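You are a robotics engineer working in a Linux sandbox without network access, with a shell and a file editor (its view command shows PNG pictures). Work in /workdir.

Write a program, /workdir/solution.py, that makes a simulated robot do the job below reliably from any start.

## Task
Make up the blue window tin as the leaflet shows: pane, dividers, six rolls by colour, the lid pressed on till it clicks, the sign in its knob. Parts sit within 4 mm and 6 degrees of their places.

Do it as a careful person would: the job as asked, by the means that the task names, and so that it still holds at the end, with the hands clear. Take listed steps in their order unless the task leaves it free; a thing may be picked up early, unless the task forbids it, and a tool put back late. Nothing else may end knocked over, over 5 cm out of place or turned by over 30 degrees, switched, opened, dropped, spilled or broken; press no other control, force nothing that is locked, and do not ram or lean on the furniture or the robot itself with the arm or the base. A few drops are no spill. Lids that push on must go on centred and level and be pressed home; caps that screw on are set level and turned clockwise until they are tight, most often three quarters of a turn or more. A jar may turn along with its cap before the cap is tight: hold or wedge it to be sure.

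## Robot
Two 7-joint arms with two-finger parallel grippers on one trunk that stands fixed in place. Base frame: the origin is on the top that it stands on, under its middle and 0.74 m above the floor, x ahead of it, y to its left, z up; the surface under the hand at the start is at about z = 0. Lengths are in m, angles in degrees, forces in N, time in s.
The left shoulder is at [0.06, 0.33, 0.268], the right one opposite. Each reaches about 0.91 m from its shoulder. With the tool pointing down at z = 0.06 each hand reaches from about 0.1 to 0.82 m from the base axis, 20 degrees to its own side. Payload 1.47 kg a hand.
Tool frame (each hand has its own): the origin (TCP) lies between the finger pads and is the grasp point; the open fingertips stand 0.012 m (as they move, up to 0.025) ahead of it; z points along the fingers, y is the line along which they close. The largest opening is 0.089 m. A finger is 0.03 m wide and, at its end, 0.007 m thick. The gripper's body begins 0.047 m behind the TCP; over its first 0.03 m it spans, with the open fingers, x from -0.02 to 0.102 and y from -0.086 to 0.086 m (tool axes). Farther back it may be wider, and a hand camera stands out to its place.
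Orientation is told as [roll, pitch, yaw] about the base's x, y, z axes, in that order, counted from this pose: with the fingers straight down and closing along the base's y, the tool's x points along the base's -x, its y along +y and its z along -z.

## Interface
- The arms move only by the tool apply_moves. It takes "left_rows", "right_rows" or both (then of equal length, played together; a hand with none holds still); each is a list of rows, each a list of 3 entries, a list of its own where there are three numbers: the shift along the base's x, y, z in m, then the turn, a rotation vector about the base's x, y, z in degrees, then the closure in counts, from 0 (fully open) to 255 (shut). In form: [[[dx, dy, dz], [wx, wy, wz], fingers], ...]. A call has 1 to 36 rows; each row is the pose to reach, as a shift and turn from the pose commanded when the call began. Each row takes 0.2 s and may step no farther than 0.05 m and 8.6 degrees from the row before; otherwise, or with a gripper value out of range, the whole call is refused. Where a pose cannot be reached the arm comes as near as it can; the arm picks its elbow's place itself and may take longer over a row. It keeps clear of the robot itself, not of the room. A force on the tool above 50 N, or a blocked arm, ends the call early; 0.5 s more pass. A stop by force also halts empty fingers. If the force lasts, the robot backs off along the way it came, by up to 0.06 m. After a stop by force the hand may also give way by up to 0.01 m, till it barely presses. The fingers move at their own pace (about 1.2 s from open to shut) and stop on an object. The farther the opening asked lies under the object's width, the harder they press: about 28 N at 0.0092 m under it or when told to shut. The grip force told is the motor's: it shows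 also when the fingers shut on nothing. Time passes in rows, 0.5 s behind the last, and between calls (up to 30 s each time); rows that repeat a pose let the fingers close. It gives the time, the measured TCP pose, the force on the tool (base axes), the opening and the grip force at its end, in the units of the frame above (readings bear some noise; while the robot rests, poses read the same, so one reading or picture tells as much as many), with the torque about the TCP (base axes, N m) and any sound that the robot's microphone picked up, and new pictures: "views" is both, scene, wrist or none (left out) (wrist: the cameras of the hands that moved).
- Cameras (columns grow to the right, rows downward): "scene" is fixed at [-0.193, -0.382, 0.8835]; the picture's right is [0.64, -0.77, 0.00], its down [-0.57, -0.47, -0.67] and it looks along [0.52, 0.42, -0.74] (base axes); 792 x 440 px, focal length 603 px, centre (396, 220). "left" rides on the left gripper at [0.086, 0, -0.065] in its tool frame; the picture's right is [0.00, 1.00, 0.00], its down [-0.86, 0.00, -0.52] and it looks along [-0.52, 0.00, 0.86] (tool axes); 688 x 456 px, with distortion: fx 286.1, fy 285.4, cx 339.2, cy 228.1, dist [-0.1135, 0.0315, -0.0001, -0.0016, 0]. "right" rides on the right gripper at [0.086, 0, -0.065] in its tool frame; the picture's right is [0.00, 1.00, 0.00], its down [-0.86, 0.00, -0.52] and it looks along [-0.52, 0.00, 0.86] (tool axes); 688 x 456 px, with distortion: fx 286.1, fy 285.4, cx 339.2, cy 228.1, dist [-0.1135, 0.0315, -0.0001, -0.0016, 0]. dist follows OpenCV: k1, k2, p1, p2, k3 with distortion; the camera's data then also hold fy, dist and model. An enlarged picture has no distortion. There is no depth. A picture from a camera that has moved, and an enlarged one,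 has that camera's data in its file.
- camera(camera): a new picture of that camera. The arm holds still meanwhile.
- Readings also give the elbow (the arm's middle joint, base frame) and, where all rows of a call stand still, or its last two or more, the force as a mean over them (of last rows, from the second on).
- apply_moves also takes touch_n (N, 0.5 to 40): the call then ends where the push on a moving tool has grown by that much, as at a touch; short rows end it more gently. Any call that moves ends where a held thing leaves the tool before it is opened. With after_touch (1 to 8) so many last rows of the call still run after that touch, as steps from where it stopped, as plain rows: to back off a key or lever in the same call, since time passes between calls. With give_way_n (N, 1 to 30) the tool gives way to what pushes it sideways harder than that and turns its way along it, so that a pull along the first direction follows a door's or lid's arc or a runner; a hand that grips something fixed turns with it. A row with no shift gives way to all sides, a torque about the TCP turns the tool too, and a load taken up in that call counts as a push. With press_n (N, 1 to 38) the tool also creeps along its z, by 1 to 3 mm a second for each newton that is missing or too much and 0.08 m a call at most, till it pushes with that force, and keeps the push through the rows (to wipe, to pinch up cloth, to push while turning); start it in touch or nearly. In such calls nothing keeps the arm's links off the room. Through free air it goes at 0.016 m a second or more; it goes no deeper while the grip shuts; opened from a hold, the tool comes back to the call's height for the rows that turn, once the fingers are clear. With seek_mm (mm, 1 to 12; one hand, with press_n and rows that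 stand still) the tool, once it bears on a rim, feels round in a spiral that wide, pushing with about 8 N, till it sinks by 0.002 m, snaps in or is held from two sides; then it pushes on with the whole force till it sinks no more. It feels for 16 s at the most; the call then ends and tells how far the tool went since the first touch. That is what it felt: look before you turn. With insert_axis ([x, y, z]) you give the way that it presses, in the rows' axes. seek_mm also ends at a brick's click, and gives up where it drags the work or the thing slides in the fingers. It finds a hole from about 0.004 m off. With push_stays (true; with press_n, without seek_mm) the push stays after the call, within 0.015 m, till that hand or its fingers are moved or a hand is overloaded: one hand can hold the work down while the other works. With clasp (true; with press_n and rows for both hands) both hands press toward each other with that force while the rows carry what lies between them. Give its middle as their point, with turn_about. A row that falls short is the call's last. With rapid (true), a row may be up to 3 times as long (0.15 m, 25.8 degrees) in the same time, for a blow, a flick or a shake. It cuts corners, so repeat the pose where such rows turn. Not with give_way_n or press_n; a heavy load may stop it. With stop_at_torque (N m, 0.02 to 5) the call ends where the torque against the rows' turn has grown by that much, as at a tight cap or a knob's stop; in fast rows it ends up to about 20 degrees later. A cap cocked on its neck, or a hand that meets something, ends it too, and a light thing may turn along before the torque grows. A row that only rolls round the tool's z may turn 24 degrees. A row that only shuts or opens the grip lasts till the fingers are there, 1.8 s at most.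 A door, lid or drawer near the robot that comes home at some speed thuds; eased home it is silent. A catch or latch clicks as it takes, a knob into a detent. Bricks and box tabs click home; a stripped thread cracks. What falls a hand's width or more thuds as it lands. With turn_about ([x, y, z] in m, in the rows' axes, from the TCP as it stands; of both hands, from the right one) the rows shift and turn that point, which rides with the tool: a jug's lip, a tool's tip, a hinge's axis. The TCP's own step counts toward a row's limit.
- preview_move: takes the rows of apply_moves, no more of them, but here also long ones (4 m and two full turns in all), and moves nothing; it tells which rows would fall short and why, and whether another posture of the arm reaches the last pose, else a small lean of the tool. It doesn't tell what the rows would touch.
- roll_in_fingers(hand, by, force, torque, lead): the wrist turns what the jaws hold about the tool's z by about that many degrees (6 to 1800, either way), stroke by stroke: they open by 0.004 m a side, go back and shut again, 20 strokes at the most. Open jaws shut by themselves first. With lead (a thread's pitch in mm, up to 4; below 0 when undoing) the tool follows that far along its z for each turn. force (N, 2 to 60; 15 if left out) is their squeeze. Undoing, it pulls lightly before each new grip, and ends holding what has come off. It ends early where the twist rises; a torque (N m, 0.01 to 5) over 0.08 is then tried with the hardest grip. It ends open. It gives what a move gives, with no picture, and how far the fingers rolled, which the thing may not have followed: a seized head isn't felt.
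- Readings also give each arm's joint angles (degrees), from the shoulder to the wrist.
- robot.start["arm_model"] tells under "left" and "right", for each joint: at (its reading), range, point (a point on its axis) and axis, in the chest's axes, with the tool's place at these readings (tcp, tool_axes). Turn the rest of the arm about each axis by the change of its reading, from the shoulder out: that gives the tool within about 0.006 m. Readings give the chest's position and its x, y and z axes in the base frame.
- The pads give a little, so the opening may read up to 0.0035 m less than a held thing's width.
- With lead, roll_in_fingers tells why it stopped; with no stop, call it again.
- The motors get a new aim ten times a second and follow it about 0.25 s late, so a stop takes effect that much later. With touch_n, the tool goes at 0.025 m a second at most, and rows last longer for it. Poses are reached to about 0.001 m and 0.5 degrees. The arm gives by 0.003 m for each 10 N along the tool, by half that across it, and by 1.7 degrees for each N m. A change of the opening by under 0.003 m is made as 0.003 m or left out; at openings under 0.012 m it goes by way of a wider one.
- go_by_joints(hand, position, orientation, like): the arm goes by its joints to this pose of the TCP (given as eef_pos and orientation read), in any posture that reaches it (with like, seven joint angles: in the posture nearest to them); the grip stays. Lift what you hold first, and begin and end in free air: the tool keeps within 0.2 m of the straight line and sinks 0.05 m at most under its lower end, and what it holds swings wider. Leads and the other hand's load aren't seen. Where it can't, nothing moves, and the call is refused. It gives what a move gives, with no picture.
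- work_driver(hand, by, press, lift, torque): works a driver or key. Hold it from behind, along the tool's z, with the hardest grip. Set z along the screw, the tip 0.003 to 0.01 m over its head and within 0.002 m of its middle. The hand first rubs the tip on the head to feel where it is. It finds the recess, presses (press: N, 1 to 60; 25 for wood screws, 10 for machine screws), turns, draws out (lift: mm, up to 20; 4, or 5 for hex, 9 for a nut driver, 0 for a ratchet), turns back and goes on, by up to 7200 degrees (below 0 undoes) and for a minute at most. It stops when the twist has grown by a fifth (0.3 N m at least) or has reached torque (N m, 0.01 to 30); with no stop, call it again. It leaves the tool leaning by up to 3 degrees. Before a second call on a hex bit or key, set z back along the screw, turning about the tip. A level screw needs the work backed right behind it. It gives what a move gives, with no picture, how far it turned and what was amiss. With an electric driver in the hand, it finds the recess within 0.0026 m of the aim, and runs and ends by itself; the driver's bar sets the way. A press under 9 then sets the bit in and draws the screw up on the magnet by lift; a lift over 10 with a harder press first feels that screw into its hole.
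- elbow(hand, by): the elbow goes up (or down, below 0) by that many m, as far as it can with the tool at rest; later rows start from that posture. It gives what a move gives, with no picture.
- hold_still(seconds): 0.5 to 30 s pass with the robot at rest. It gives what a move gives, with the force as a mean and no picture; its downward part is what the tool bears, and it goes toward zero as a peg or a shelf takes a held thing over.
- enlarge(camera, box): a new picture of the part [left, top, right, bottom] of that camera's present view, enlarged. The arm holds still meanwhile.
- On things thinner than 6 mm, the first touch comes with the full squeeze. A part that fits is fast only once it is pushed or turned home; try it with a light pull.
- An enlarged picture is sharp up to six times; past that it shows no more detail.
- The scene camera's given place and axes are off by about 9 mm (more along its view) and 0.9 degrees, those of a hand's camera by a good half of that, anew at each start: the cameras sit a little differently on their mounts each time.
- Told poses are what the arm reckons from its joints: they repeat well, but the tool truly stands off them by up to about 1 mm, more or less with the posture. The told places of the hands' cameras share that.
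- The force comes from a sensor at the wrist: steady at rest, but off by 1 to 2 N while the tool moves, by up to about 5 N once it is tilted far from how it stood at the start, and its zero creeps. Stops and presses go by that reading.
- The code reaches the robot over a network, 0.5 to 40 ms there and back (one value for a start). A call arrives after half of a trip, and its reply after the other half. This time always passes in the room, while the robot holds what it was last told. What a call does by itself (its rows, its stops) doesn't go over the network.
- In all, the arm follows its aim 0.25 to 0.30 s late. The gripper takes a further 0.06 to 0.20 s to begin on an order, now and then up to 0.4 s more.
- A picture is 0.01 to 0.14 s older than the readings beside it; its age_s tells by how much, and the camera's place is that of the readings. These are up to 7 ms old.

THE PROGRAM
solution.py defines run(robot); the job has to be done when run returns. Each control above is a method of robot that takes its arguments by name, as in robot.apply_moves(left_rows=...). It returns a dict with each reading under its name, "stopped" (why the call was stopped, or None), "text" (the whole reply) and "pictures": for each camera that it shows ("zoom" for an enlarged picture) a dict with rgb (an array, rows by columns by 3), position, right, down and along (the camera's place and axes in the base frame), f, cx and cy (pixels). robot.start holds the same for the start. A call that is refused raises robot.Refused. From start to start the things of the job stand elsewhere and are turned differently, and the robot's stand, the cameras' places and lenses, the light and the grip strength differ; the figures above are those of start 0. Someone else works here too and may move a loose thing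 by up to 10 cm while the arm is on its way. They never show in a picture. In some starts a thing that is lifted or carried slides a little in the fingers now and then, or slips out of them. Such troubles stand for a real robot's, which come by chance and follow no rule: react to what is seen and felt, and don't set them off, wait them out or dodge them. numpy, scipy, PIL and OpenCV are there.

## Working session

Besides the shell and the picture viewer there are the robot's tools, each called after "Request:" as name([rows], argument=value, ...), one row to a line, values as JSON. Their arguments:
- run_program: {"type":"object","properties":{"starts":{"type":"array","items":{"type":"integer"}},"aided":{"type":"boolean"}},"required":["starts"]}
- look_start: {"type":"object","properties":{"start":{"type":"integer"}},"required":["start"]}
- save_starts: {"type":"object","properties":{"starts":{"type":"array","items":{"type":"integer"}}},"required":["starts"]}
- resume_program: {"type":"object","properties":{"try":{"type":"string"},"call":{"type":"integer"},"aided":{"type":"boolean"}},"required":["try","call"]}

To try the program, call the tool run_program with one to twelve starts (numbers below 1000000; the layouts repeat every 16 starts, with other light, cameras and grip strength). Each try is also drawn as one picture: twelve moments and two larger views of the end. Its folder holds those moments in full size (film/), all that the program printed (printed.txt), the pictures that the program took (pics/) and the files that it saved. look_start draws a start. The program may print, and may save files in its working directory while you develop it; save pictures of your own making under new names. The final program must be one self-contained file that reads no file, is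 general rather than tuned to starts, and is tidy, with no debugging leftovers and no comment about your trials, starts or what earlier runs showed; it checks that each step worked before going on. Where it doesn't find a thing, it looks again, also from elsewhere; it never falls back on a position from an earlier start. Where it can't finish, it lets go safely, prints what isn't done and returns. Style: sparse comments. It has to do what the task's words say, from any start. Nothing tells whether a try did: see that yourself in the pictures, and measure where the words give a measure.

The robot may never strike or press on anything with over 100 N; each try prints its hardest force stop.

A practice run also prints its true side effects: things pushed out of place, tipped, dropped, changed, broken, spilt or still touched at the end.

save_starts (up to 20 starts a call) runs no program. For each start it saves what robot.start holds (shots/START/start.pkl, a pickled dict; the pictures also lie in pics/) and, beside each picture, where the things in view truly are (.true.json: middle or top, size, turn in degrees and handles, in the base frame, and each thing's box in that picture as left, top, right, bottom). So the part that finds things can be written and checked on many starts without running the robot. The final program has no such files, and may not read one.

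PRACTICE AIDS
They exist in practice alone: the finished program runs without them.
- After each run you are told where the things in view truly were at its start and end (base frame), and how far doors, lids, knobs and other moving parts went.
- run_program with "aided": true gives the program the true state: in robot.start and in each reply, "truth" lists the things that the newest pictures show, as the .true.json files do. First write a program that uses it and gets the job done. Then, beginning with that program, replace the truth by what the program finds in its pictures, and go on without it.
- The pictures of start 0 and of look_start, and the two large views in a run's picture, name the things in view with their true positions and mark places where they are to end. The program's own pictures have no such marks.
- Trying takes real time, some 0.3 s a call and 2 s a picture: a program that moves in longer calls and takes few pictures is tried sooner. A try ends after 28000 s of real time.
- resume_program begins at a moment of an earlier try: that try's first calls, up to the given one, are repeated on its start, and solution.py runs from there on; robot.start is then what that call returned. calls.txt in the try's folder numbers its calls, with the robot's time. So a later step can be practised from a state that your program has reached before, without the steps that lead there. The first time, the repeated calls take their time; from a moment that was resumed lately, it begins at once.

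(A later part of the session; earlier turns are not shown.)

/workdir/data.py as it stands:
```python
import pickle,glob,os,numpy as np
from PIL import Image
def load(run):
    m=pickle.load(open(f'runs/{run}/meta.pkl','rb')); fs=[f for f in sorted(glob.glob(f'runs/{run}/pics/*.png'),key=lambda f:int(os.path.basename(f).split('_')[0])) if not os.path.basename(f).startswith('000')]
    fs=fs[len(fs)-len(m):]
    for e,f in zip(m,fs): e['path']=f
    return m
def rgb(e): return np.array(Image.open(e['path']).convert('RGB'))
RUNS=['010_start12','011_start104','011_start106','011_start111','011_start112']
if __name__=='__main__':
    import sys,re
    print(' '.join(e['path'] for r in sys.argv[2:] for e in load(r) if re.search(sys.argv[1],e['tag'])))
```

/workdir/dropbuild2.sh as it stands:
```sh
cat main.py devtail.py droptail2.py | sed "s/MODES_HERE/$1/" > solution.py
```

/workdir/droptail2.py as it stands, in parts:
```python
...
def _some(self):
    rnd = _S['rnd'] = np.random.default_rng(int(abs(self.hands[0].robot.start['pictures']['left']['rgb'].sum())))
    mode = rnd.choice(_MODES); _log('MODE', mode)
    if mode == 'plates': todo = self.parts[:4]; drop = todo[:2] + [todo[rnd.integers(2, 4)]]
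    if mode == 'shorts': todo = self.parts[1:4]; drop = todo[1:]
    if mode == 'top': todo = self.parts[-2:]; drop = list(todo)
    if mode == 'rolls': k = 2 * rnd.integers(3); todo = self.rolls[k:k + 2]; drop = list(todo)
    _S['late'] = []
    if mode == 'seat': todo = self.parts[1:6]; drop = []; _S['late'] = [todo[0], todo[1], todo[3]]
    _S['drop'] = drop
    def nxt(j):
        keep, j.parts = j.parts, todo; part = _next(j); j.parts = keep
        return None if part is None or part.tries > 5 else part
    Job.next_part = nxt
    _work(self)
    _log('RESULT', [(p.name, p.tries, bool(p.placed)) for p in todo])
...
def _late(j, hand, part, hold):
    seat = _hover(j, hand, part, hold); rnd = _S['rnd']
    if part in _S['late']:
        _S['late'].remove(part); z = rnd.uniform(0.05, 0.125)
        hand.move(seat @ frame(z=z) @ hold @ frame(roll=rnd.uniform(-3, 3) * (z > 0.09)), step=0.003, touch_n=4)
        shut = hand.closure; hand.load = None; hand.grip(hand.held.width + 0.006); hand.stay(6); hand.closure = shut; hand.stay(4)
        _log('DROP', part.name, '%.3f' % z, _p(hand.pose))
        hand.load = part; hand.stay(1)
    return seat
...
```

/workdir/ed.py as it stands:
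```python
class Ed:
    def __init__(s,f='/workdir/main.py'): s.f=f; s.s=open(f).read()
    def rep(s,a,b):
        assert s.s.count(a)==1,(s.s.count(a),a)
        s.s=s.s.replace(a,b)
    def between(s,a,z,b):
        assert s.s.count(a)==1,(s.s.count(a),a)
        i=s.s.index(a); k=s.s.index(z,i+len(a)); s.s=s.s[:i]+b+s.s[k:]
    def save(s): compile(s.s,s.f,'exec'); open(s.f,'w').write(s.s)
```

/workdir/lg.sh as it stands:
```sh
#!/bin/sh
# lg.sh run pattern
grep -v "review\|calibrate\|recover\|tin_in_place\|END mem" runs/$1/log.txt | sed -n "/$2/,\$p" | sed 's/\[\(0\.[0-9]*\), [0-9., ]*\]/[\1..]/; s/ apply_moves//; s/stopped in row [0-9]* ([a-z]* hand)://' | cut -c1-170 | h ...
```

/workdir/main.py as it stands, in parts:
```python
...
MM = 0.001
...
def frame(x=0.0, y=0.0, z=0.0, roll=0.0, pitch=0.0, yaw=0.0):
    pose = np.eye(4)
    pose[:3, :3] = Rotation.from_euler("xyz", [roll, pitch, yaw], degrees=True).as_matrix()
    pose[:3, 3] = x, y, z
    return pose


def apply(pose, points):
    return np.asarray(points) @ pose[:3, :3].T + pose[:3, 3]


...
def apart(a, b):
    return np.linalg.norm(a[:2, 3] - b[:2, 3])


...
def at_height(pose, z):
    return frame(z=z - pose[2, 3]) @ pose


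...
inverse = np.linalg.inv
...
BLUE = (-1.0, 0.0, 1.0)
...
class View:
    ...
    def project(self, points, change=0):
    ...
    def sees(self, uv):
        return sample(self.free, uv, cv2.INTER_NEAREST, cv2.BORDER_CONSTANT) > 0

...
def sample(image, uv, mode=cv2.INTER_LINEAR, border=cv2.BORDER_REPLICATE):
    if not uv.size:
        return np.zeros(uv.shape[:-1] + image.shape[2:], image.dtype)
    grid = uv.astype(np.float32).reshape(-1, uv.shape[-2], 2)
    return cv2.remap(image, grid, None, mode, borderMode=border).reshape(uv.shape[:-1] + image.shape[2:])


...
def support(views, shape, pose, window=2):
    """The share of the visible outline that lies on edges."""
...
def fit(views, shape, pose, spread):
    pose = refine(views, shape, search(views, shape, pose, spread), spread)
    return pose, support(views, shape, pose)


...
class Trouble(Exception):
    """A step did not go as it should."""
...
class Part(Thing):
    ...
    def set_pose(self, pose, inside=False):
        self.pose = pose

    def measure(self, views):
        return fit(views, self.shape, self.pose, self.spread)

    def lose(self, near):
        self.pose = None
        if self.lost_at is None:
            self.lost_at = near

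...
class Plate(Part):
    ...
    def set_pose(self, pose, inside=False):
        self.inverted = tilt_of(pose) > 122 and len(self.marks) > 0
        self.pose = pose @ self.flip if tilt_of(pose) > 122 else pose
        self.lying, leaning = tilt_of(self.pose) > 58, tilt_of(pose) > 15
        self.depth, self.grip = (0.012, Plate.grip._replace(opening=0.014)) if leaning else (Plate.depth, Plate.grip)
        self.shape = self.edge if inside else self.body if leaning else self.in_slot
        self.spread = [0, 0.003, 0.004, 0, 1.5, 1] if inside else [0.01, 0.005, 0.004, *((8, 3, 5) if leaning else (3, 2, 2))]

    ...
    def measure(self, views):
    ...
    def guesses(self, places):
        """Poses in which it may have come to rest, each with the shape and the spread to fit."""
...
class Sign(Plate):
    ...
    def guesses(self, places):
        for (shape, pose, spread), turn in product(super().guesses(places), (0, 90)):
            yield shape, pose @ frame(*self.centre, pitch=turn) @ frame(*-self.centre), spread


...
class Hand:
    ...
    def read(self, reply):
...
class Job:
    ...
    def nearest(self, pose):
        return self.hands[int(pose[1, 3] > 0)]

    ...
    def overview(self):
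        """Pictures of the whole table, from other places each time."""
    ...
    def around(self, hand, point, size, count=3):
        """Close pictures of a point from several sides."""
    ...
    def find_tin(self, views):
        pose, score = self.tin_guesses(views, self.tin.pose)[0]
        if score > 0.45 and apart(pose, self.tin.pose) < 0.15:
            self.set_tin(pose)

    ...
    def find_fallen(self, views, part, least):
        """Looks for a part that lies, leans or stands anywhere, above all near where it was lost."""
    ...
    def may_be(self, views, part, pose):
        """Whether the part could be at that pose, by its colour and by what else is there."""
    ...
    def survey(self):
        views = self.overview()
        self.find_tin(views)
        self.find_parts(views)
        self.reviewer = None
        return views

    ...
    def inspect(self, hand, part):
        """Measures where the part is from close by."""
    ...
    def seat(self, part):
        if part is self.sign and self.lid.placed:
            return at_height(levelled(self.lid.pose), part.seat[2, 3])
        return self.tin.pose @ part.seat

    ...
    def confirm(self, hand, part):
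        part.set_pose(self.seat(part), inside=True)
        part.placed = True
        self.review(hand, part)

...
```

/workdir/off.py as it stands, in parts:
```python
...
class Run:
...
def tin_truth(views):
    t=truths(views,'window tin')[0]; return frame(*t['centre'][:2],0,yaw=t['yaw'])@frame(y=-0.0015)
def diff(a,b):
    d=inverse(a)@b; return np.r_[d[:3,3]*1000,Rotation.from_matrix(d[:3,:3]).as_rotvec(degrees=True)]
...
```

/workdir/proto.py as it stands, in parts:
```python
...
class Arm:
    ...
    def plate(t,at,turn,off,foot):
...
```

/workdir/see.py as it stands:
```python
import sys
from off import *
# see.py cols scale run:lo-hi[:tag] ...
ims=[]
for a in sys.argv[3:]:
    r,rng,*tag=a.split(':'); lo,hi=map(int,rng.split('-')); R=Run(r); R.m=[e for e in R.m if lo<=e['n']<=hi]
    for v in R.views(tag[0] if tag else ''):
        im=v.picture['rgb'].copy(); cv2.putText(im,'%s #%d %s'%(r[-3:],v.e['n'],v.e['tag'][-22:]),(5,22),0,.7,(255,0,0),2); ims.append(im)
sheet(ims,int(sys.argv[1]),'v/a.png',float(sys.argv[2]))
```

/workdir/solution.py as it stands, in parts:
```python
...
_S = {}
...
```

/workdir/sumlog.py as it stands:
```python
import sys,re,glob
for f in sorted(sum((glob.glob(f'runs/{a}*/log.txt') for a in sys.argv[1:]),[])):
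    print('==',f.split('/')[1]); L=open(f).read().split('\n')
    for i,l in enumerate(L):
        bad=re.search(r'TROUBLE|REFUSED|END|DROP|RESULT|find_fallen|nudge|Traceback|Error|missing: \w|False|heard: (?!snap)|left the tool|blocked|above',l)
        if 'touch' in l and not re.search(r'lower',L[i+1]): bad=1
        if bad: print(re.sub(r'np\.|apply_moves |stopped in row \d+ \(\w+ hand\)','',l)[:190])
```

View /workdir/v/a.png

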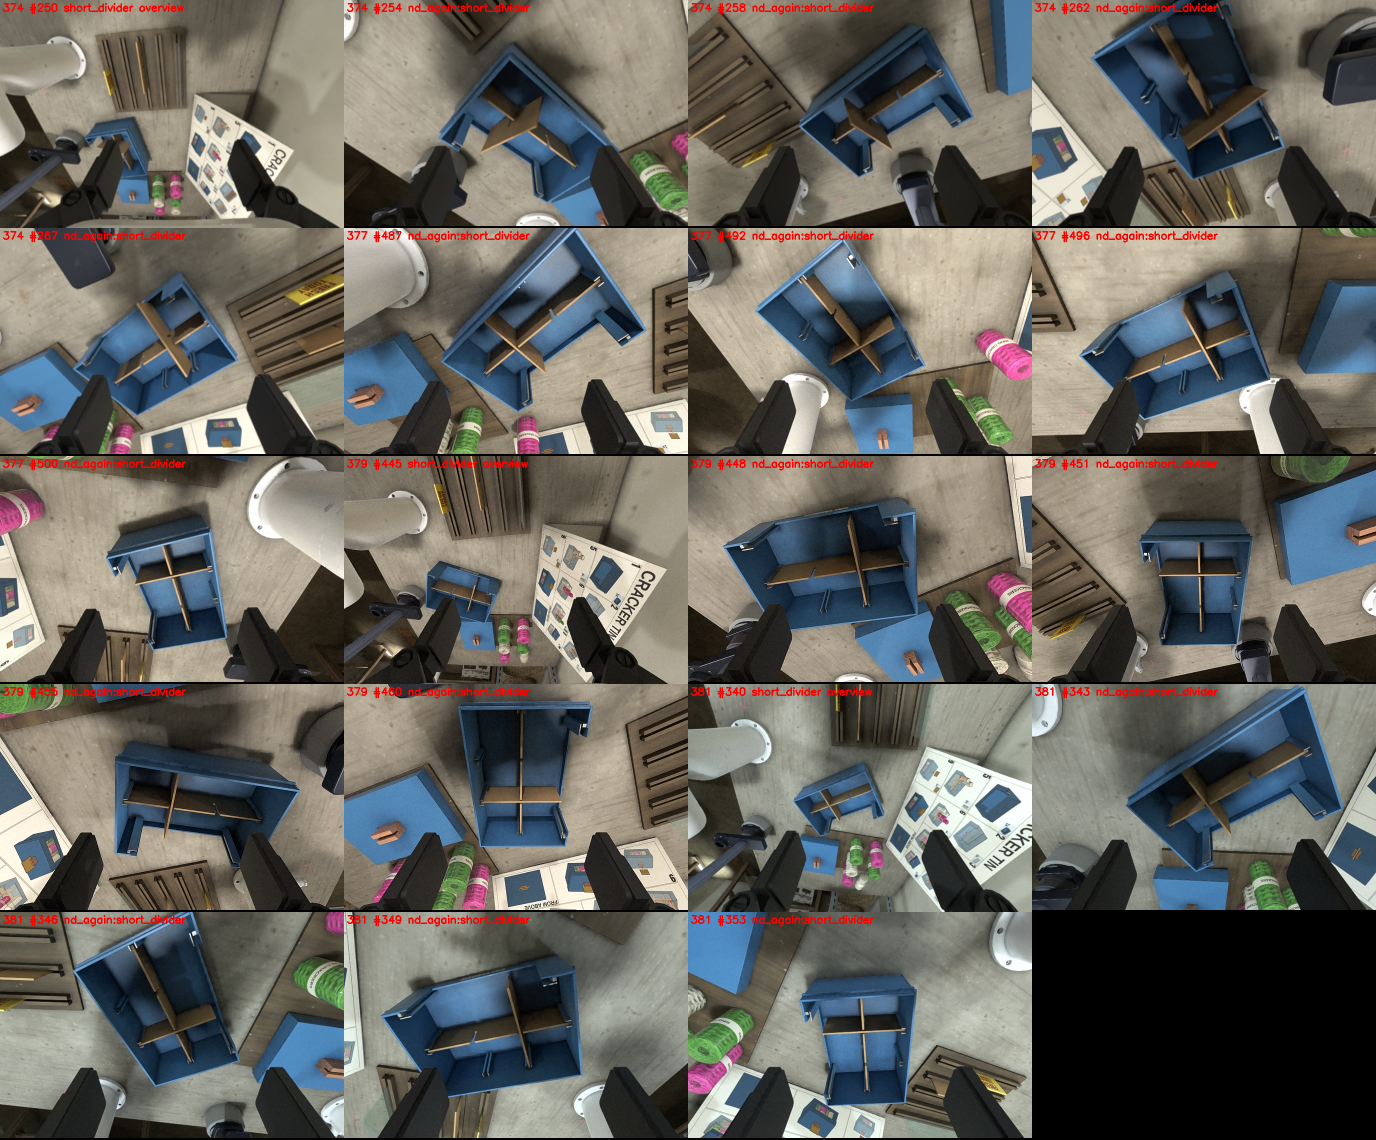

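```bash
cd /workdir && cat > e2.py <<'E'
from ed import Ed
e=Ed()
e.rep('''        for flip in (0, 180):
            hand.mount[:] = 0
            pose = search''','''        for flip, roll, pitch in product((0, 180), (0, -1, 1), (0, -1, 1)):
            hand.mount[:] = 0, 0, 0, roll, pitch, 0
            pose = search''')
e.rep('''def crinkles(view, pose):''','''def warm(views, plate, pose):
    """Whether most of a plate's face is tan or yellow."""
    points = list(product(np.linspace(-0.4, 0.4, 8) * plate.length, [0], np.linspace(0.15, 0.85, 4) * plate.top))
    values = []
    for view in views:
        uv = view.project(apply(pose, points))
        values += list(sample(view.log, uv)[view.sees(uv)] @ BLUE)
    return np.percentile(values or [0], 55) < -0.38


def crinkles(view, pose):''')
e.rep('''        found = [(*fit(views, shape, pose, spread), shape, spread) for shape, pose, spread in part.guesses(places)]
''','''        guesses = list(part.guesses(places))
        if isinstance(part, Plate):
            caught = [self.seat(part) @ frame(z=z, pitch=pitch) for z, pitch in product((0.015, 0.035, 0.06), range(-30, 31, 10))]
            guesses += [(part.upper, pose, [0.02, 0.003, 0.012, 3, 6, 2]) for pose in caught]
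        found = [(*fit(views, shape, pose, spread), shape, spread) for shape, pose, spread in guesses]
''')
e.rep('''            if score > least and self.may_be(views, part, pose):''','''            if score > least + 0.18 * (part is self.pane) and self.may_be(views, part, pose):''')
e.rep('''        shared = [np.mean''','''        if part not in (self.pane, self.lid) and not warm(views, part, pose):
            return False
        shared = [np.mean''')
e.between('''        """Looks over the table, then closely where''','''    def inspect(''','''        """Looks in the tin if the part was lost there, then over the table, then closely where it was lost."""
        if part.lost_at is not None and apart(part.lost_at, self.tin.pose) < 0.15:
            self.confirm(self.hands[part.tries % 2], part)
        if part.pose is None:
            views = self.survey()
            if part.pose is None:
                part.lose(self.rack.pose if isinstance(part, Plate) else self.tin.pose)
                point = at_height(part.lost_at, 0.04)[:3, 3]
                self.find_fallen(self.around(self.nearest(part.lost_at), point, 0.25, 4), part, 0.56)
            if part.pose is None:
                self.find_fallen(views, part, 0.45)

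''')
e.rep('''                raise Trouble("the tin is not to be found")
            self.survey()
''','''                raise Trouble("the tin is not to be found")
            self.find_tin(self.overview())
''')
e.rep('''        error, seen = inverse(seat) @ pose, score > (0.4 if part in (self.pane, self.lid) else 0.55)
''','''        least = (0.4 if part in (self.pane, self.lid) else 0.55) + 0.14 * (part.lost_at is not None)
        error, seen = inverse(seat) @ pose, score > least
''')
e.rep('''        elif seen:
            part.pose = pose
''','''        elif seen:
            part.pose, part.lost_at = pose, None
''')
e.rep('''higher / MM, frame''','''higher / MM * (1 - min(part.fumbles, 2)), frame''')
e.save()
E
python3 e2.py && cat > t53.py <<'E'
from off import *
import pickle
class Rb:
    start=pickle.load(open(sorted(__import__('glob').glob('shots/*/start.pkl'))[0],'rb'))
for r,n,k in (('037_start374',267,2),('037_start376',249,2),('037_start379',460,2),('037_start381',353,2),('037_start377',150,1),('037_start380',142,1)):
    R=Run(r); T=tin_truth(R.views('calibrate')[:1]); R.m=[e for e in R.m if e['n']<=n][-4:]; V=R.views('')
    j=Job(Rb); j.tin.pose=T; p=j.parts[k]
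    if k>1: j.long.set_pose(j.seat(j.long),True); j.long.placed=True
    p.lose(j.seat(p)); t=time.time(); j.find_fallen(V,p,0.56)
    print(r,p.name,None if p.pose is None else (diff(j.seat(p),p.pose),apply(p.pose,p.centre)*1000,support(V,p.upper,p.pose),support(V,p.body,p.pose)),time.time()-t)
    if r.endswith('374') and p.pose is not None:
        q,s=p.measure(V); print('  measure',s,diff(j.seat(p),q),p.inverted)
E
python3 t53.py
```

```text
037_start374 short divider (array([ -5.67,  -0.06,  26.26,   1.55, -23.12,   0.76]), array([197.26,  41.59,  56.  ]), np.float32(0.92292863), np.float32(0.7839158)) 12.11467695236206
  measure 0.8288597 [ -5.81  -0.87  25.78   0.62 -23.06   0.52] False
037_start376 short divider (array([-0.44, -1.06,  0.75, -0.43, -0.13,  0.19]), array([ 205.09, -135.28,   32.75]), np.float32(0.7787821), np.float32(0.7335563)) 11.95119833946228
037_start379 short divider (array([ 4.4 , -2.44,  0.39,  0.19,  0.18,  0.44]), array([255.59,  61.46,  32.39]), np.float32(0.7757363), np.float32(0.7338473)) 12.079529285430908
037_start381 short divider None 11.792033195495605
037_start377 long divider (array([ 1.35,  2.3 ,  1.29,  2.55, -0.08,  0.25]), array([ 213.13, -150.35,   33.26]), np.float32(0.7723005), np.float32(0.47601113)) 11.25728964805603
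037_start380 long divider (array([-0.09,  2.76,  0.87,  3.12, -0.33,  0.46]), array([272.31,  12.22,  32.83]), np.float32(0.7810151), np.float32(0.454775)) 11.141793489456177
```

```bash
cd /workdir && cp main.py main_v12.py && python3 - <<'E'
s=open('droptail2.py').read()
s=s.replace("""    if mode == 'seat': todo = self.parts[1:6]; drop = []; _S['late'] = [todo[0], todo[1], todo[3]]
""","""    if mode == 'seat': todo = self.parts[:5]; drop = []; _S['late'] = [todo[0], todo[rnd.integers(1, 4)], todo[4]]
    if mode == 'topseat': todo = self.parts[-2:]; drop = []; _S['late'] = list(todo)
""")
s=s.replace("z = rnd.uniform(0.05, 0.125)","z = rnd.uniform(0.05, 0.125) * (0.5 if part in (j.lid, j.sign) else 1)")
open('droptail2.py','w').write(s)
E
sh dropbuild2.sh "['seat','seat','seat','topseat']"; python3 -c "import ast;ast.parse(open('/workdir/solution.py').read())"
```

```text
(no output)
```

Request:
run_program(starts=[374,375,376,377,378,379,380,381], aided=true)

```text
start 374: the program ran to its end; ended at 616 s after 376 calls; force stops 0; side effects: none; picture: runs/038_start374/film.png
truly, at the start (base frame, m): blue window tin middle [0.221, 0.012, 0.045], turned -73.0 degrees; window pane middle [0.402, 0.314, 0.05], turned -81.0 degrees; long divider middle [0.353, 0.306, 0.036], turned -81.0 degrees; short divider middle [0.259, 0.26, 0.036], turned -81.0 degrees; short divider middle [0.299, 0.327, 0.036], turned -81.0 degrees; yellow sign middle [0.205, 0.282, 0.036], turned -81.0 degrees; white cracker roll middle [0.384, -0.284, 0.057], turned -73.0 degrees; white cracker roll middle [0.475, -0.358, 0.057], turned -33.0 degrees; pink cracker roll middle [0.394, -0.368, 0.057], turned -33.0 degrees; pink cracker roll middle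 [0.455, -0.19, 0.057], turned -113.0 degrees; green cracker roll middle [0.374, -0.199, 0.057], turned -113.0 degrees; green cracker roll middle [0.465, -0.274, 0.057], turned -73.0 degrees; blue tin lid middle [0.248, -0.308, 0.038], turned 94.0 degrees; cracker tin leaflet middle [0.579, 0.051, 0.133], turned -85.0 degrees; roll board middle [0.332, -0.29, 0.004], turned -83.0 degrees; slotted board middle [0.304, 0.298, 0.011], turned -81.0 degrees
truly, at the end (base frame, m): blue window tin middle [0.221, 0.012, 0.045], turned -73.0 degrees; window pane middle [0.152, -0.009, 0.046], turned -73.0 degrees; long divider middle [0.223, 0.012, 0.032], turned -73.0 degrees; short divider middle [0.212, 0.046, 0.032], turned 18.0 degrees; short divider middle [0.233, -0.023, 0.032], turned 17.0 degrees; yellow sign middle [0.206, 0.281, 0.036], turned -80.0 degrees; white cracker roll middle [0.384, -0.284, 0.057], turned -73.0 degrees; white cracker roll middle [0.237, 0.091, 0.053], turned -19.0 degrees; pink cracker roll middle [0.394, -0.368, 0.057], turned -33.0 degrees; pink cracker roll middle [0.455, -0.19, 0.057], turned -113.0 degrees; green cracker roll middle [0.374, -0.199, 0.057], turned -113.0 degrees; green cracker roll middle [0.465, -0.274, 0.057], turned -73.0 degrees; blue tin lid middle [0.248, -0.308, 0.038], turned 94.0 degrees; slotted board middle [0.304, 0.298, 0.011], turned -80.0 degrees; roll board middle [0.332, -0.29, 0.004], turned -83.0 degrees
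Trying again: the pane is not in the fingers.
Trying again: the long divider is not in the fingers.
Trying again: the white roll is not in the fingers.
Not done: white roll, pink roll, pink roll, green roll, green roll, lid, sign

start 375: the program ran to its end; ended at 727 s after 398 calls; force stops 0; side effects: none; picture: runs/038_start375/film.png
truly, at the start (base frame, m): blue window tin middle [0.28, 0.164, 0.045], turned 166.0 degrees; window pane middle [0.462, 0.511, 0.05], turned -79.0 degrees; long divider middle [0.413, 0.502, 0.036], turned -79.0 degrees; short divider middle [0.321, 0.453, 0.036], turned -79.0 degrees; short divider middle [0.358, 0.522, 0.036], turned -79.0 degrees; yellow sign middle [0.266, 0.474, 0.036], turned -79.0 degrees; white cracker roll middle [0.386, -0.108, 0.057], turned -82.0 degrees; white cracker roll middle [0.464, -0.196, 0.057], turned -42.0 degrees; pink cracker roll middle [0.39, -0.315, 0.025], turned -174.0 degrees; pink cracker roll middle [0.471, -0.027, 0.057], turned -122.0 degrees; green cracker roll middle [0.39, -0.023, 0.057], turned -122.0 degrees; green cracker roll middle [0.468, -0.111, 0.057], turned -82.0 degrees; blue tin lid middle [0.213, -0.113, 0.038], turned -113.0 degrees; roll board middle [0.334, -0.106, 0.004], turned -92.0 degrees; cracker tin leaflet middle [0.617, 0.192, 0.133], turned -92.0 degrees; slotted board middle [0.364, 0.492, 0.011], turned -79.0 degrees
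truly, at the end (base frame, m): blue window tin middle [0.28, 0.164, 0.045], turned 166.0 degrees; window pane middle [0.296, 0.234, 0.046], turned 166.0 degrees; long divider middle [0.28, 0.162, 0.032], turned 166.0 degrees; short divider middle [0.315, 0.153, 0.032], turned 76.0 degrees; short divider middle [0.245, 0.171, 0.032], turned 75.0 degrees; yellow sign middle [0.266, 0.474, 0.036], turned -79.0 degrees; white cracker roll middle [0.386, -0.108, 0.057], turned -82.0 degrees; white cracker roll middle [0.341, 0.111, 0.053], turned 34.0 degrees; pink cracker roll middle [0.39, -0.315, 0.025], turned -174.0 degrees; pink cracker roll middle [0.471, -0.027, 0.057], turned -122.0 degrees; green cracker roll middle [0.39, -0.023, 0.057], turned -122.0 degrees; green cracker roll middle [0.468, -0.111, 0.057], turned -82.0 degrees; blue tin lid middle [0.213, -0.113, 0.038], turned -113.0 degrees; slotted board middle [0.364, 0.492, 0.011], turned -79.0 degrees; roll board middle [0.334, -0.106, 0.004], turned -92.0 degrees
Trying again: the pane is not in the fingers.
Trying again: the long divider is not in the fingers.
Trying again: the white roll is not in the fingers.
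Not done: white roll, pink roll, pink roll, green roll, green roll, lid, sign

start 376: the program ran to its end; ended at 676 s after 379 calls; force stops 0; side effects: none; picture: runs/038_start376/film.png
truly, at the start (base frame, m): blue window tin middle [0.24, -0.13, 0.045], turned 12.0 degrees; window pane middle [0.485, 0.169, 0.05], turned -89.0 degrees; long divider middle [0.435, 0.168, 0.036], turned -89.0 degrees; short divider middle [0.336, 0.137, 0.036], turned -89.0 degrees; short divider middle [0.385, 0.198, 0.036], turned -89.0 degrees; yellow sign middle [0.285, 0.167, 0.036], turned -89.0 degrees; white cracker roll middle [0.432, -0.372, 0.057], turned -79.0 degrees; white cracker roll middle [0.607, -0.449, 0.025], turned -91.0 degrees; pink cracker roll middle [0.433, -0.457, 0.057], turned -39.0 degrees; pink cracker roll middle [0.512, -0.285, 0.057], turned -119.0 degrees; green cracker roll middle [0.43, -0.287, 0.057], turned -119.0 degrees; green cracker roll middle [0.514, -0.37, 0.057], turned -79.0 degrees; blue tin lid middle [0.3, -0.374, 0.038], turned -89.0 degrees; cracker tin leaflet middle [0.648, -0.041, 0.133], turned -88.0 degrees; roll board middle [0.38, -0.373, 0.004], turned -89.0 degrees; slotted board middle [0.385, 0.168, 0.011], turned -89.0 degrees
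truly, at the end (base frame, m): blue window tin middle [0.24, -0.13, 0.045], turned 11.0 degrees; window pane middle [0.255, -0.201, 0.046], turned 11.0 degrees; long divider middle [0.239, -0.128, 0.032], turned 10.0 degrees; short divider middle [0.204, -0.135, 0.032], turned -80.0 degrees; short divider middle [0.275, -0.122, 0.032], turned -80.0 degrees; yellow sign middle [0.283, 0.168, 0.036], turned -90.0 degrees; white cracker roll middle [0.161, -0.107, 0.053], turned 154.0 degrees; white cracker roll middle [0.607, -0.449, 0.025], turned -91.0 degrees; pink cracker roll middle [0.433, -0.457, 0.057], turned -39.0 degrees; pink cracker roll middle [0.512, -0.285, 0.057], turned -119.0 degrees; green cracker roll middle [0.43, -0.287, 0.057], turned -119.0 degrees; green cracker roll middle [0.514, -0.37, 0.057], turned -79.0 degrees; blue tin lid middle [0.3, -0.374, 0.038], turned -89.0 degrees; slotted board middle [0.383, 0.168, 0.011], turned -90.0 degrees; roll board middle [0.38, -0.373, 0.004], turned -89.0 degrees
Trying again: the pane is not in the fingers.
Trying again: the short divider is not in the fingers.
Trying again: the white roll is not in the fingers.
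Not done: white roll, pink roll, pink roll, green roll, green roll, lid, sign

start 377: the program ran to its end; ended at 613 s after 323 calls; force stops 0; side effects: none; picture: runs/038_start377/film.png
truly, at the start (base frame, m): blue window tin middle [0.217, -0.15, 0.045], turned 115.0 degrees; window pane middle [0.45, 0.173, 0.05], turned -88.0 degrees; long divider middle [0.4, 0.171, 0.036], turned -88.0 degrees; short divider middle [0.301, 0.138, 0.036], turned -88.0 degrees; short divider middle [0.349, 0.2, 0.036], turned -88.0 degrees; yellow sign middle [0.25, 0.166, 0.036], turned -88.0 degrees; white cracker roll middle [0.405, -0.44, 0.057], turned -76.0 degrees; white cracker roll middle [0.492, -0.52, 0.057], turned -36.0 degrees; pink cracker roll middle [0.41, -0.525, 0.057], turned -36.0 degrees; pink cracker roll middle [0.484, -0.249, 0.049], turned -30.0 degrees; green cracker roll middle [0.399, -0.356, 0.057], turned -116.0 degrees; green cracker roll middle [0.486, -0.435, 0.057], turned -76.0 degrees; blue tin lid middle [0.238, -0.485, 0.037], turned -90.0 degrees; roll board middle [0.353, -0.444, 0.004], turned -86.0 degrees; cracker tin leaflet middle [0.624, -0.091, 0.133], turned -88.0 degrees; slotted board middle [0.35, 0.17, 0.011], turned -88.0 degrees
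truly, at the end (base frame, m): blue window tin middle [0.217, -0.15, 0.045], turned 115.0 degrees; window pane middle [0.282, -0.117, 0.102], turned -65.0 degrees; long divider middle [0.4, 0.172, 0.036], turned -88.0 degrees; short divider middle [0.301, 0.138, 0.036], turned -88.0 degrees; short divider middle [0.349, 0.2, 0.036], turned -88.0 degrees; yellow sign middle [0.25, 0.166, 0.036], turned -88.0 degrees; white cracker roll middle [0.405, -0.44, 0.057], turned -76.0 degrees; white cracker roll middle [0.492, -0.52, 0.057], turned -36.0 degrees; pink cracker roll middle [0.41, -0.525, 0.057], turned -36.0 degrees; pink cracker roll middle [0.484, -0.249, 0.049], turned -30.0 degrees; green cracker roll middle [0.399, -0.356, 0.057], turned -116.0 degrees; green cracker roll middle [0.486, -0.435, 0.057], turned -76.0 degrees; blue tin lid middle [0.238, -0.485, 0.037], turned -90.0 degrees; slotted board middle [0.35, 0.17, 0.011], turned -88.0 degrees; roll board middle [0.353, -0.444, 0.004], turned -86.0 degrees
Trying again: the pane is not in the fingers.
Trying again: the pane is out of reach.
Trying again: the pane is out of reach.
Trying again: the pane is out of reach.
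Not done: pane, long divider, short divider, short divider, white roll, white roll, pink roll, pink roll, green roll, green roll, lid, sign

start 378: the program ran to its end; ended at 589 s after 350 calls; force stops 0; side effects: none; picture: runs/038_start378/film.png
truly, at the start (base frame, m): blue window tin middle [0.264, 0.186, 0.045], turned 109.0 degrees; window pane middle [0.486, 0.448, 0.05], turned -98.0 degrees; long divider middle [0.437, 0.455, 0.036], turned -98.0 degrees; short divider middle [0.333, 0.438, 0.036], turned -98.0 degrees; short divider middle [0.391, 0.491, 0.036], turned -98.0 degrees; yellow sign middle [0.288, 0.475, 0.036], turned -98.0 degrees; white cracker roll middle [0.388, -0.157, 0.057], turned -84.0 degrees; white cracker roll middle [0.57, -0.303, 0.025], turned -98.0 degrees; pink cracker roll middle [0.379, -0.281, 0.057], turned 9.0 degrees; pink cracker roll middle [0.476, -0.078, 0.057], turned -124.0 degrees; green cracker roll middle [0.382, -0.056, 0.057], turned -134.0 degrees; green cracker roll middle [0.561, -0.251, 0.025], turned -98.0 degrees; blue tin lid middle [0.21, -0.143, 0.038], turned 71.0 degrees; roll board middle [0.337, -0.153, 0.004], turned -94.0 degrees; cracker tin leaflet middle [0.627, 0.192, 0.133], turned -94.0 degrees; slotted board middle [0.387, 0.462, 0.011], turned -98.0 degrees
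truly, at the end (base frame, m): blue window tin middle [0.267, 0.185, 0.045], turned 108.0 degrees; window pane middle [0.486, 0.448, 0.05], turned -98.0 degrees; long divider middle [0.436, 0.455, 0.036], turned -98.0 degrees; short divider middle [0.333, 0.438, 0.036], turned -98.0 degrees; short divider middle [0.391, 0.491, 0.036], turned -98.0 degrees; yellow sign middle [0.269, 0.185, 0.151], turned 108.0 degrees; white cracker roll middle [0.388, -0.157, 0.057], turned -84.0 degrees; white cracker roll middle [0.57, -0.303, 0.025], turned -98.0 degrees; pink cracker roll middle [0.379, -0.281, 0.057], turned 9.0 degrees; pink cracker roll middle [0.476, -0.078, 0.057], turned -124.0 degrees; green cracker roll middle [0.382, -0.056, 0.057], turned -134.0 degrees; green cracker roll middle [0.561, -0.251, 0.025], turned -98.0 degrees; blue tin lid middle [0.269, 0.186, 0.108], turned 108.0 degrees; roll board middle [0.337, -0.153, 0.004], turned -94.0 degrees; slotted board middle [0.387, 0.462, 0.011], turned -98.0 degrees
Trying again: the lid is not in the fingers.
Trying again: the sign is not in the fingers.
Not done: pane, long divider, short divider, short divider, white roll, white roll, pink roll, pink roll, green roll, green roll

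start 379: the program ran to its end; ended at 629 s after 369 calls; force stops 0; side effects: none; picture: runs/038_start379/film.png
truly, at the start (base frame, m): blue window tin middle [0.225, 0.077, 0.045], turned 165.0 degrees; window pane middle [0.387, 0.421, 0.05], turned -79.0 degrees; long divider middle [0.337, 0.411, 0.036], turned -79.0 degrees; short divider middle [0.245, 0.362, 0.036], turned -79.0 degrees; short divider middle [0.283, 0.431, 0.036], turned -79.0 degrees; yellow sign middle [0.19, 0.382, 0.036], turned -79.0 degrees; white cracker roll middle [0.394, -0.194, 0.057], turned -75.0 degrees; white cracker roll middle [0.513, -0.371, 0.025], turned 8.0 degrees; pink cracker roll middle [0.402, -0.279, 0.057], turned -35.0 degrees; pink cracker roll middle [0.468, -0.102, 0.057], turned -115.0 degrees; green cracker roll middle [0.387, -0.109, 0.057], turned -115.0 degrees; green cracker roll middle [0.476, -0.186, 0.057], turned -75.0 degrees; blue tin lid middle [0.263, -0.206, 0.038], turned -85.0 degrees; cracker tin leaflet middle [0.583, 0.135, 0.133], turned -85.0 degrees; roll board middle [0.343, -0.199, 0.004], turned -85.0 degrees; slotted board middle [0.288, 0.401, 0.011], turned -79.0 degrees
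truly, at the end (base frame, m): blue window tin middle [0.225, 0.076, 0.045], turned 165.0 degrees; window pane middle [0.243, 0.146, 0.046], turned 166.0 degrees; long divider middle [0.224, 0.074, 0.032], turned 166.0 degrees; short divider middle [0.189, 0.083, 0.032], turned -104.0 degrees; short divider middle [0.258, 0.065, 0.032], turned 76.0 degrees; yellow sign middle [0.19, 0.381, 0.036], turned -78.0 degrees; white cracker roll middle [0.286, 0.022, 0.053], turned -40.0 degrees; white cracker roll middle [0.513, -0.371, 0.025], turned 8.0 degrees; pink cracker roll middle [0.402, -0.279, 0.057], turned -35.0 degrees; pink cracker roll middle [0.468, -0.102, 0.057], turned -115.0 degrees; green cracker roll middle [0.387, -0.109, 0.057], turned -115.0 degrees; green cracker roll middle [0.476, -0.186, 0.057], turned -75.0 degrees; blue tin lid middle [0.263, -0.206, 0.038], turned -85.0 degrees; slotted board middle [0.288, 0.401, 0.011], turned -78.0 degrees; roll board middle [0.343, -0.199, 0.004], turned -85.0 degrees
truly, parts that move: brown mailer right back ear turns from 90 (shut) to 0 (open) degrees: 0 at the start, 0 to 0 on the way, 0 at the end; brown mailer right outer wall turns from 90 (shut) to 0 (open) degrees: -0 at the start, -0 to -0 on the way, -0 at the end
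Trying again: the pane is not in the fingers.
Trying again: the short divider is not in the fingers.
Trying again: the white roll is not in the fingers.
Not done: white roll, pink roll, pink roll, green roll, green roll, lid, sign

start 380: the program ran to its end; ended at 1054 s after 560 calls; force stops 0; side effects: none; picture: runs/038_start380/film.png
truly, at the start (base frame, m): blue window tin middle [0.273, 0.016, 0.045], turned 166.0 degrees; window pane middle [0.413, 0.335, 0.05], turned -86.0 degrees; long divider middle [0.363, 0.332, 0.036], turned -86.0 degrees; short divider middle [0.265, 0.296, 0.036], turned -86.0 degrees; short divider middle [0.311, 0.359, 0.036], turned -86.0 degrees; yellow sign middle [0.213, 0.322, 0.036], turned -86.0 degrees; white cracker roll middle [0.403, -0.309, 0.057], turned -168.0 degrees; white cracker roll middle [0.524, -0.447, 0.025], turned 2.0 degrees; pink cracker roll middle [0.431, -0.476, 0.025], turned -2.0 degrees; pink cracker roll middle [0.491, -0.141, 0.057], turned 100.0 degrees; green cracker roll middle [0.413, -0.198, 0.057], turned -137.0 degrees; green cracker roll middle [0.522, -0.221, 0.057], turned 59.0 degrees; blue tin lid middle [0.239, -0.245, 0.036], turned 104.0 degrees; cracker tin leaflet middle [0.605, 0.071, 0.133], turned -84.0 degrees; roll board middle [0.37, -0.266, 0.004], turned -84.0 degrees; slotted board middle [0.313, 0.329, 0.011], turned -86.0 degrees
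truly, at the end (base frame, m): blue window tin middle [0.273, 0.015, 0.045], turned 166.0 degrees; window pane middle [0.412, 0.335, 0.05], turned -86.0 degrees; long divider middle [0.362, 0.332, 0.036], turned -86.0 degrees; short divider middle [0.264, 0.296, 0.036], turned -86.0 degrees; short divider middle [0.31, 0.359, 0.036], turned -86.0 degrees; yellow sign middle [0.326, 0.003, 0.144], turned -15.0 degrees; white cracker roll middle [0.403, -0.309, 0.057], turned -168.0 degrees; white cracker roll middle [0.524, -0.447, 0.025], turned 2.0 degrees; pink cracker roll middle [0.431, -0.476, 0.025], turned -2.0 degrees; pink cracker roll middle [0.491, -0.141, 0.057], turned 100.0 degrees; green cracker roll middle [0.413, -0.198, 0.057], turned -137.0 degrees; green cracker roll middle [0.522, -0.221, 0.057], turned 59.0 degrees; blue tin lid middle [0.274, 0.017, 0.108], turned -14.0 degrees; slotted board middle [0.312, 0.329, 0.011], turned -86.0 degrees; roll board middle [0.37, -0.266, 0.004], turned -84.0 degrees
Trying again: the lid is not in the fingers.
Trying again: the sign is not in the fingers.
Trying again: the sign is not where it was.
Not done: pane, long divider, short divider, short divider, white roll, white roll, pink roll, pink roll, green roll, green roll, sign

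start 381: the program ran to its end; ended at 536 s after 295 calls; force stops 0; side effects: none; picture: runs/038_start381/film.png
truly, at the start (base frame, m): blue window tin middle [0.336, 0.185, 0.045], turned 28.0 degrees; window pane middle [0.518, 0.472, 0.05], turned -87.0 degrees; long divider middle [0.468, 0.469, 0.036], turned -87.0 degrees; short divider middle [0.37, 0.434, 0.036], turned -87.0 degrees; short divider middle [0.417, 0.497, 0.036], turned -87.0 degrees; yellow sign middle [0.318, 0.462, 0.036], turned -87.0 degrees; white cracker roll middle [0.394, -0.13, 0.057], turned -88.0 degrees; white cracker roll middle [0.46, -0.339, 0.025], turned -12.0 degrees; pink cracker roll middle [0.383, -0.214, 0.057], turned -48.0 degrees; pink cracker roll middle [0.487, -0.056, 0.057], turned -128.0 degrees; green cracker roll middle [0.406, -0.046, 0.057], turned -128.0 degrees; green cracker roll middle [0.491, -0.148, 0.057], turned -72.0 degrees; blue tin lid middle [0.244, -0.149, 0.037], turned -95.0 degrees; slotted board middle [0.418, 0.467, 0.011], turned -87.0 degrees; roll board middle [0.343, -0.123, 0.004], turned -98.0 degrees; cracker tin leaflet middle [0.65, 0.145, 0.133], turned -96.0 degrees
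truly, at the end (base frame, m): blue window tin middle [0.336, 0.185, 0.045], turned 28.0 degrees; window pane middle [0.37, 0.121, 0.046], turned -152.0 degrees; long divider middle [0.334, 0.187, 0.032], turned -152.0 degrees; short divider middle [0.366, 0.203, 0.032], turned 118.0 degrees; short divider middle [0.303, 0.169, 0.032], turned 118.0 degrees; yellow sign middle [0.317, 0.461, 0.036], turned -87.0 degrees; white cracker roll middle [0.253, 0.184, 0.053], turned 173.0 degrees; white cracker roll middle [0.46, -0.339, 0.025], turned -12.0 degrees; pink cracker roll middle [0.383, -0.214, 0.057], turned -48.0 degrees; pink cracker roll middle [0.487, -0.056, 0.057], turned -128.0 degrees; green cracker roll middle [0.406, -0.046, 0.057], turned -128.0 degrees; green cracker roll middle [0.491, -0.148, 0.057], turned -72.0 degrees; blue tin lid middle [0.244, -0.149, 0.037], turned -95.0 degrees; roll board middle [0.343, -0.123, 0.004], turned -98.0 degrees; slotted board middle [0.417, 0.467, 0.011], turned -87.0 degrees
Trying again: the pane is not in the fingers.
Trying again: the long divider is not in the fingers.
Trying again: the white roll is not in the fingers.
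Not done: white roll, pink roll, pink roll, green roll, green roll, lid, sign
```

```bash
cd /workdir; ./lg.sh 038_start377 DROP 24; echo; ./lg.sh 038_start380 "DROP sign" 30; python3 sumlog.py 038 | cut -c1-200 | tail -30
```

```text
   173 DROP pane 0.111 [283.1 -119.1 203.2][-177.9 -0.1 -64.9]
   174 TROUBLE #101 set_in:pane the pane is not in the fingers [0.98]
   199 check:pane #117 False [0.18..] False 
   234 find_parts #143 pane None  missing: pane
   266 find_fallen:pane #158 [0.55..] None 
   266 find_fallen:pane #158 [0.59..] None 
   313 check:pane #171 False [0.26..] False 
   357 find_parts #199 pane None  missing: pane
   387 find_fallen:pane #214 [0.55..] None 
   387 find_fallen:pane #214 [0.66..] [158.3 -210.2 83.0][83.7 -0.4 115.2] vs truth [-31.7 -2.2 -110.8] tilt 18
   462 inspect:pane #244 right [0.6..] [160.3 -204.5 87.5][90.2 0.4 115.7] vs truth [-26.0 -15.1 -105.5] tilt 18
   462 TROUBLE #244 nudge:pane the pane is out of reach []
   517 inspect:pane #275 right [0.59..] [160.6 -204.4 88.0][90.4 0.2 115.6] vs truth [-26.2 -15.0 -105.1] tilt 18
   517 TROUBLE #275 nudge:pane the pane is out of reach []
   573 inspect:pane #306 right [0.57..] [160.3 -204.2 87.6][89.8 0.2 115.6] vs truth [-25.9 -14.1 -105.5] tilt 18
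   573 TROUBLE #306 nudge:pane the pane is out of reach []
   604 RESULT [('pane', 6, False), ('long divider', 0, False), ('short divider', 0, False), ('short divider', 0, False), ('white roll', 0, False)]

   462 DROP sign 0.040 [281.7 13.4 224.9][-179.9 34.8 -14.1]
   463 TROUBLE #281 set_in:sign the sign is not in the fingers [0.8]
   488 check:lid #296 True [0.77..] [-0.0 0.1 -0.9][0.1 0.1 -0.0] vs truth [-0.7 -0.4 -0.9] tilt 0
   488 check:sign #296 False [0.23..] False 
   520 find_parts #321 sign None  missing: sign
   547 find_fallen:sign #334 [0.49..] None 
   547 find_fallen:sign #334 [0.18..] None 
   594 check:lid #345 True [0.76..] [0.1 -0.1 -0.7][0.2 0.1 -0.1] vs truth [0.9 1.3 -0.7] tilt 0
   594 check:sign #345 False [0.28..] False 
   632 find_parts #372 sign None  missing: sign
   660 find_fallen:sign #385 [0.55..] [356.3 194.1 97.6][-54.7 1.1 93.6] vs truth [189.7 10.6 -31.7] tilt 13
   692 check:lid #396 True [0.76..] [0.1 -0.3 -0.4][0.4 0.2 -0.1] vs truth [1.0 1.0 -0.4] tilt 0
   708 TROUBLE #406 inspect:sign the sign is not where it was [0.32..]
   731 check:lid #418 True [0.77..] [0.0 -0.2 -0.8][0.1 -0.2 -0.0] vs truth [0.6 0.2 -0.8] tilt 0
   731 check:sign #418 False [0.17..] False 
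   764 find_parts #443 sign None  missing: sign
   792 find_fallen:sign #456 [0.53..] None 
   792 find_fallen:sign #456 [0.18..] None 
   839 check:lid #467 True [0.76..] [-0.1 0.1 -0.6][-0.2 -0.2 -0.1] vs truth [-0.9 -1.3 -0.6] tilt 0
   839 check:sign #467 False [0.3..] False 
   876 find_parts #494 sign None  missing: sign
   904 find_fallen:sign #507 [0.54..] None 
   904 find_fallen:sign #507 [0.24..] None 
   956 check:lid #520 True [0.78..] [0.0 -0.2 -0.9][0.0 -0.1 -0.1] vs truth [0.4 0.3 -0.9] tilt 0
   956 check:sign #520 False [0.21..] False 
   989 find_parts #545 sign None  missing: sign
  1016 find_fallen:sign #558 [0.54..] None 
  1016 find_fallen:sign #558 [0.1..] None 
  1016 RESULT [('lid', 2, True), ('sign', 6, False)]
   547 find_fallen:sign #334 [0.49, 0.53, 0.46, 0.43, 0.43, 0.43] None 
   547 find_fallen:sign #334 [0.18, 0.12, 0.15, 0.15, 0.41, 0.3] None 
   594 check:sign #345 False [0.28, 0.31, 0.31, 0.2, 0.22, 0.22] False 
   632 find_parts #372 sign None  missing: sign
   660 find_fallen:sign #385 [0.55, 0.58, 0.54, 0.44, 0.46, 0.43] [356.3 194.1 97.6][-54.7 1.1 93.6] vs truth [189.7 10.6 -31.7] tilt 13
   708 TROUBLE #406 inspect:sign the sign is not where it was [0.32, 0.38, 0.33]
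   731 check:sign #418 False [0.17, 0.33, 0.25, 0.25, 0.27, 0.26] False 
   764 find_parts #443 sign None  missing: sign
   792 find_fallen:sign #456 [0.53, 0.46, 0.45, 0.43, 0.42, 0.42] None 
   792 find_fallen:sign #456 [0.18, 0.17, 0.14, 0.09, 0.12, 0.14] None 
   839 check:sign #467 False [0.3, 0.31, 0.32, 0.24, 0.27, 0.18] False 
   876 find_parts #494 sign None  missing: sign
   904 find_fallen:sign #507 [0.54, 0.47, 0.44, 0.45, 0.43, 0.41] None 
   904 find_fallen:sign #507 [0.24, 0.15, 0.12, 0.2, 0.18, 0.29] None 
   956 check:sign #520 False [0.21, 0.33, 0.33, 0.24, 0.29, 0.25] False 
   989 find_parts #545 sign None  missing: sign
  1016 find_fallen:sign #558 [0.54, 0.53, 0.54, 0.46, 0.5, 0.41] None 
  1016 find_fallen:sign #558 [0.1, 0.07, 0.89, 0.87, 0.3, 0.42] None 
  1016 RESULT [('lid', 2, True), ('sign', 6, False)]
  1054 END mem 410 [('pane', 0), ('long divider', 0), ('short divider', 0), ('short divider', 0), ('white roll', 0), ('white roll', 0), ('pink roll', 0), ('pink roll', 0), ('green roll', 0),
== 038_start381
   158 DROP pane 0.101 [370.5 120.8 194.0][179.4 0.0 28.2]
   159 TROUBLE #88 set_in:pane the pane is not in the fingers [0.9]
   245 DROP long divider 0.077 [333.4 187.1 141.2][179.8 -0.1 28.5]
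   246 TROUBLE #139 set_in:long_divider the long divider is not in the fingers [0.92]
   509   #277 right [254.9 182.5 226.6] F [-0.3, 0.1, -0.4] w 0.0558 heard: thud
   513 DROP white roll 0.123 [255.0 182.5 226.5][-178.9 0.0 -61.6]
   514 TROUBLE #280 set_in:white_roll the white roll is not in the fingers [0.85]
   533 RESULT [('pane', 2, True), ('long divider', 2, True), ('short divider', 1, True), ('short divider', 1, True), ('white roll', 2, True)]
   536 END mem 392 [('pane', 2), ('long divider', 2), ('white roll', 2), ('white roll', 0), ('pink roll', 0), ('pink roll', 0), ('green roll', 0), ('green roll', 0), ('lid', 0), ('sign', 0)]
```

```bash
cd /workdir && python3 see.py 4 0.5 038_start377:102-117 038_start377:145-158 038_start380:282-296 038_start380:323-334
```

```text
(no output)
```

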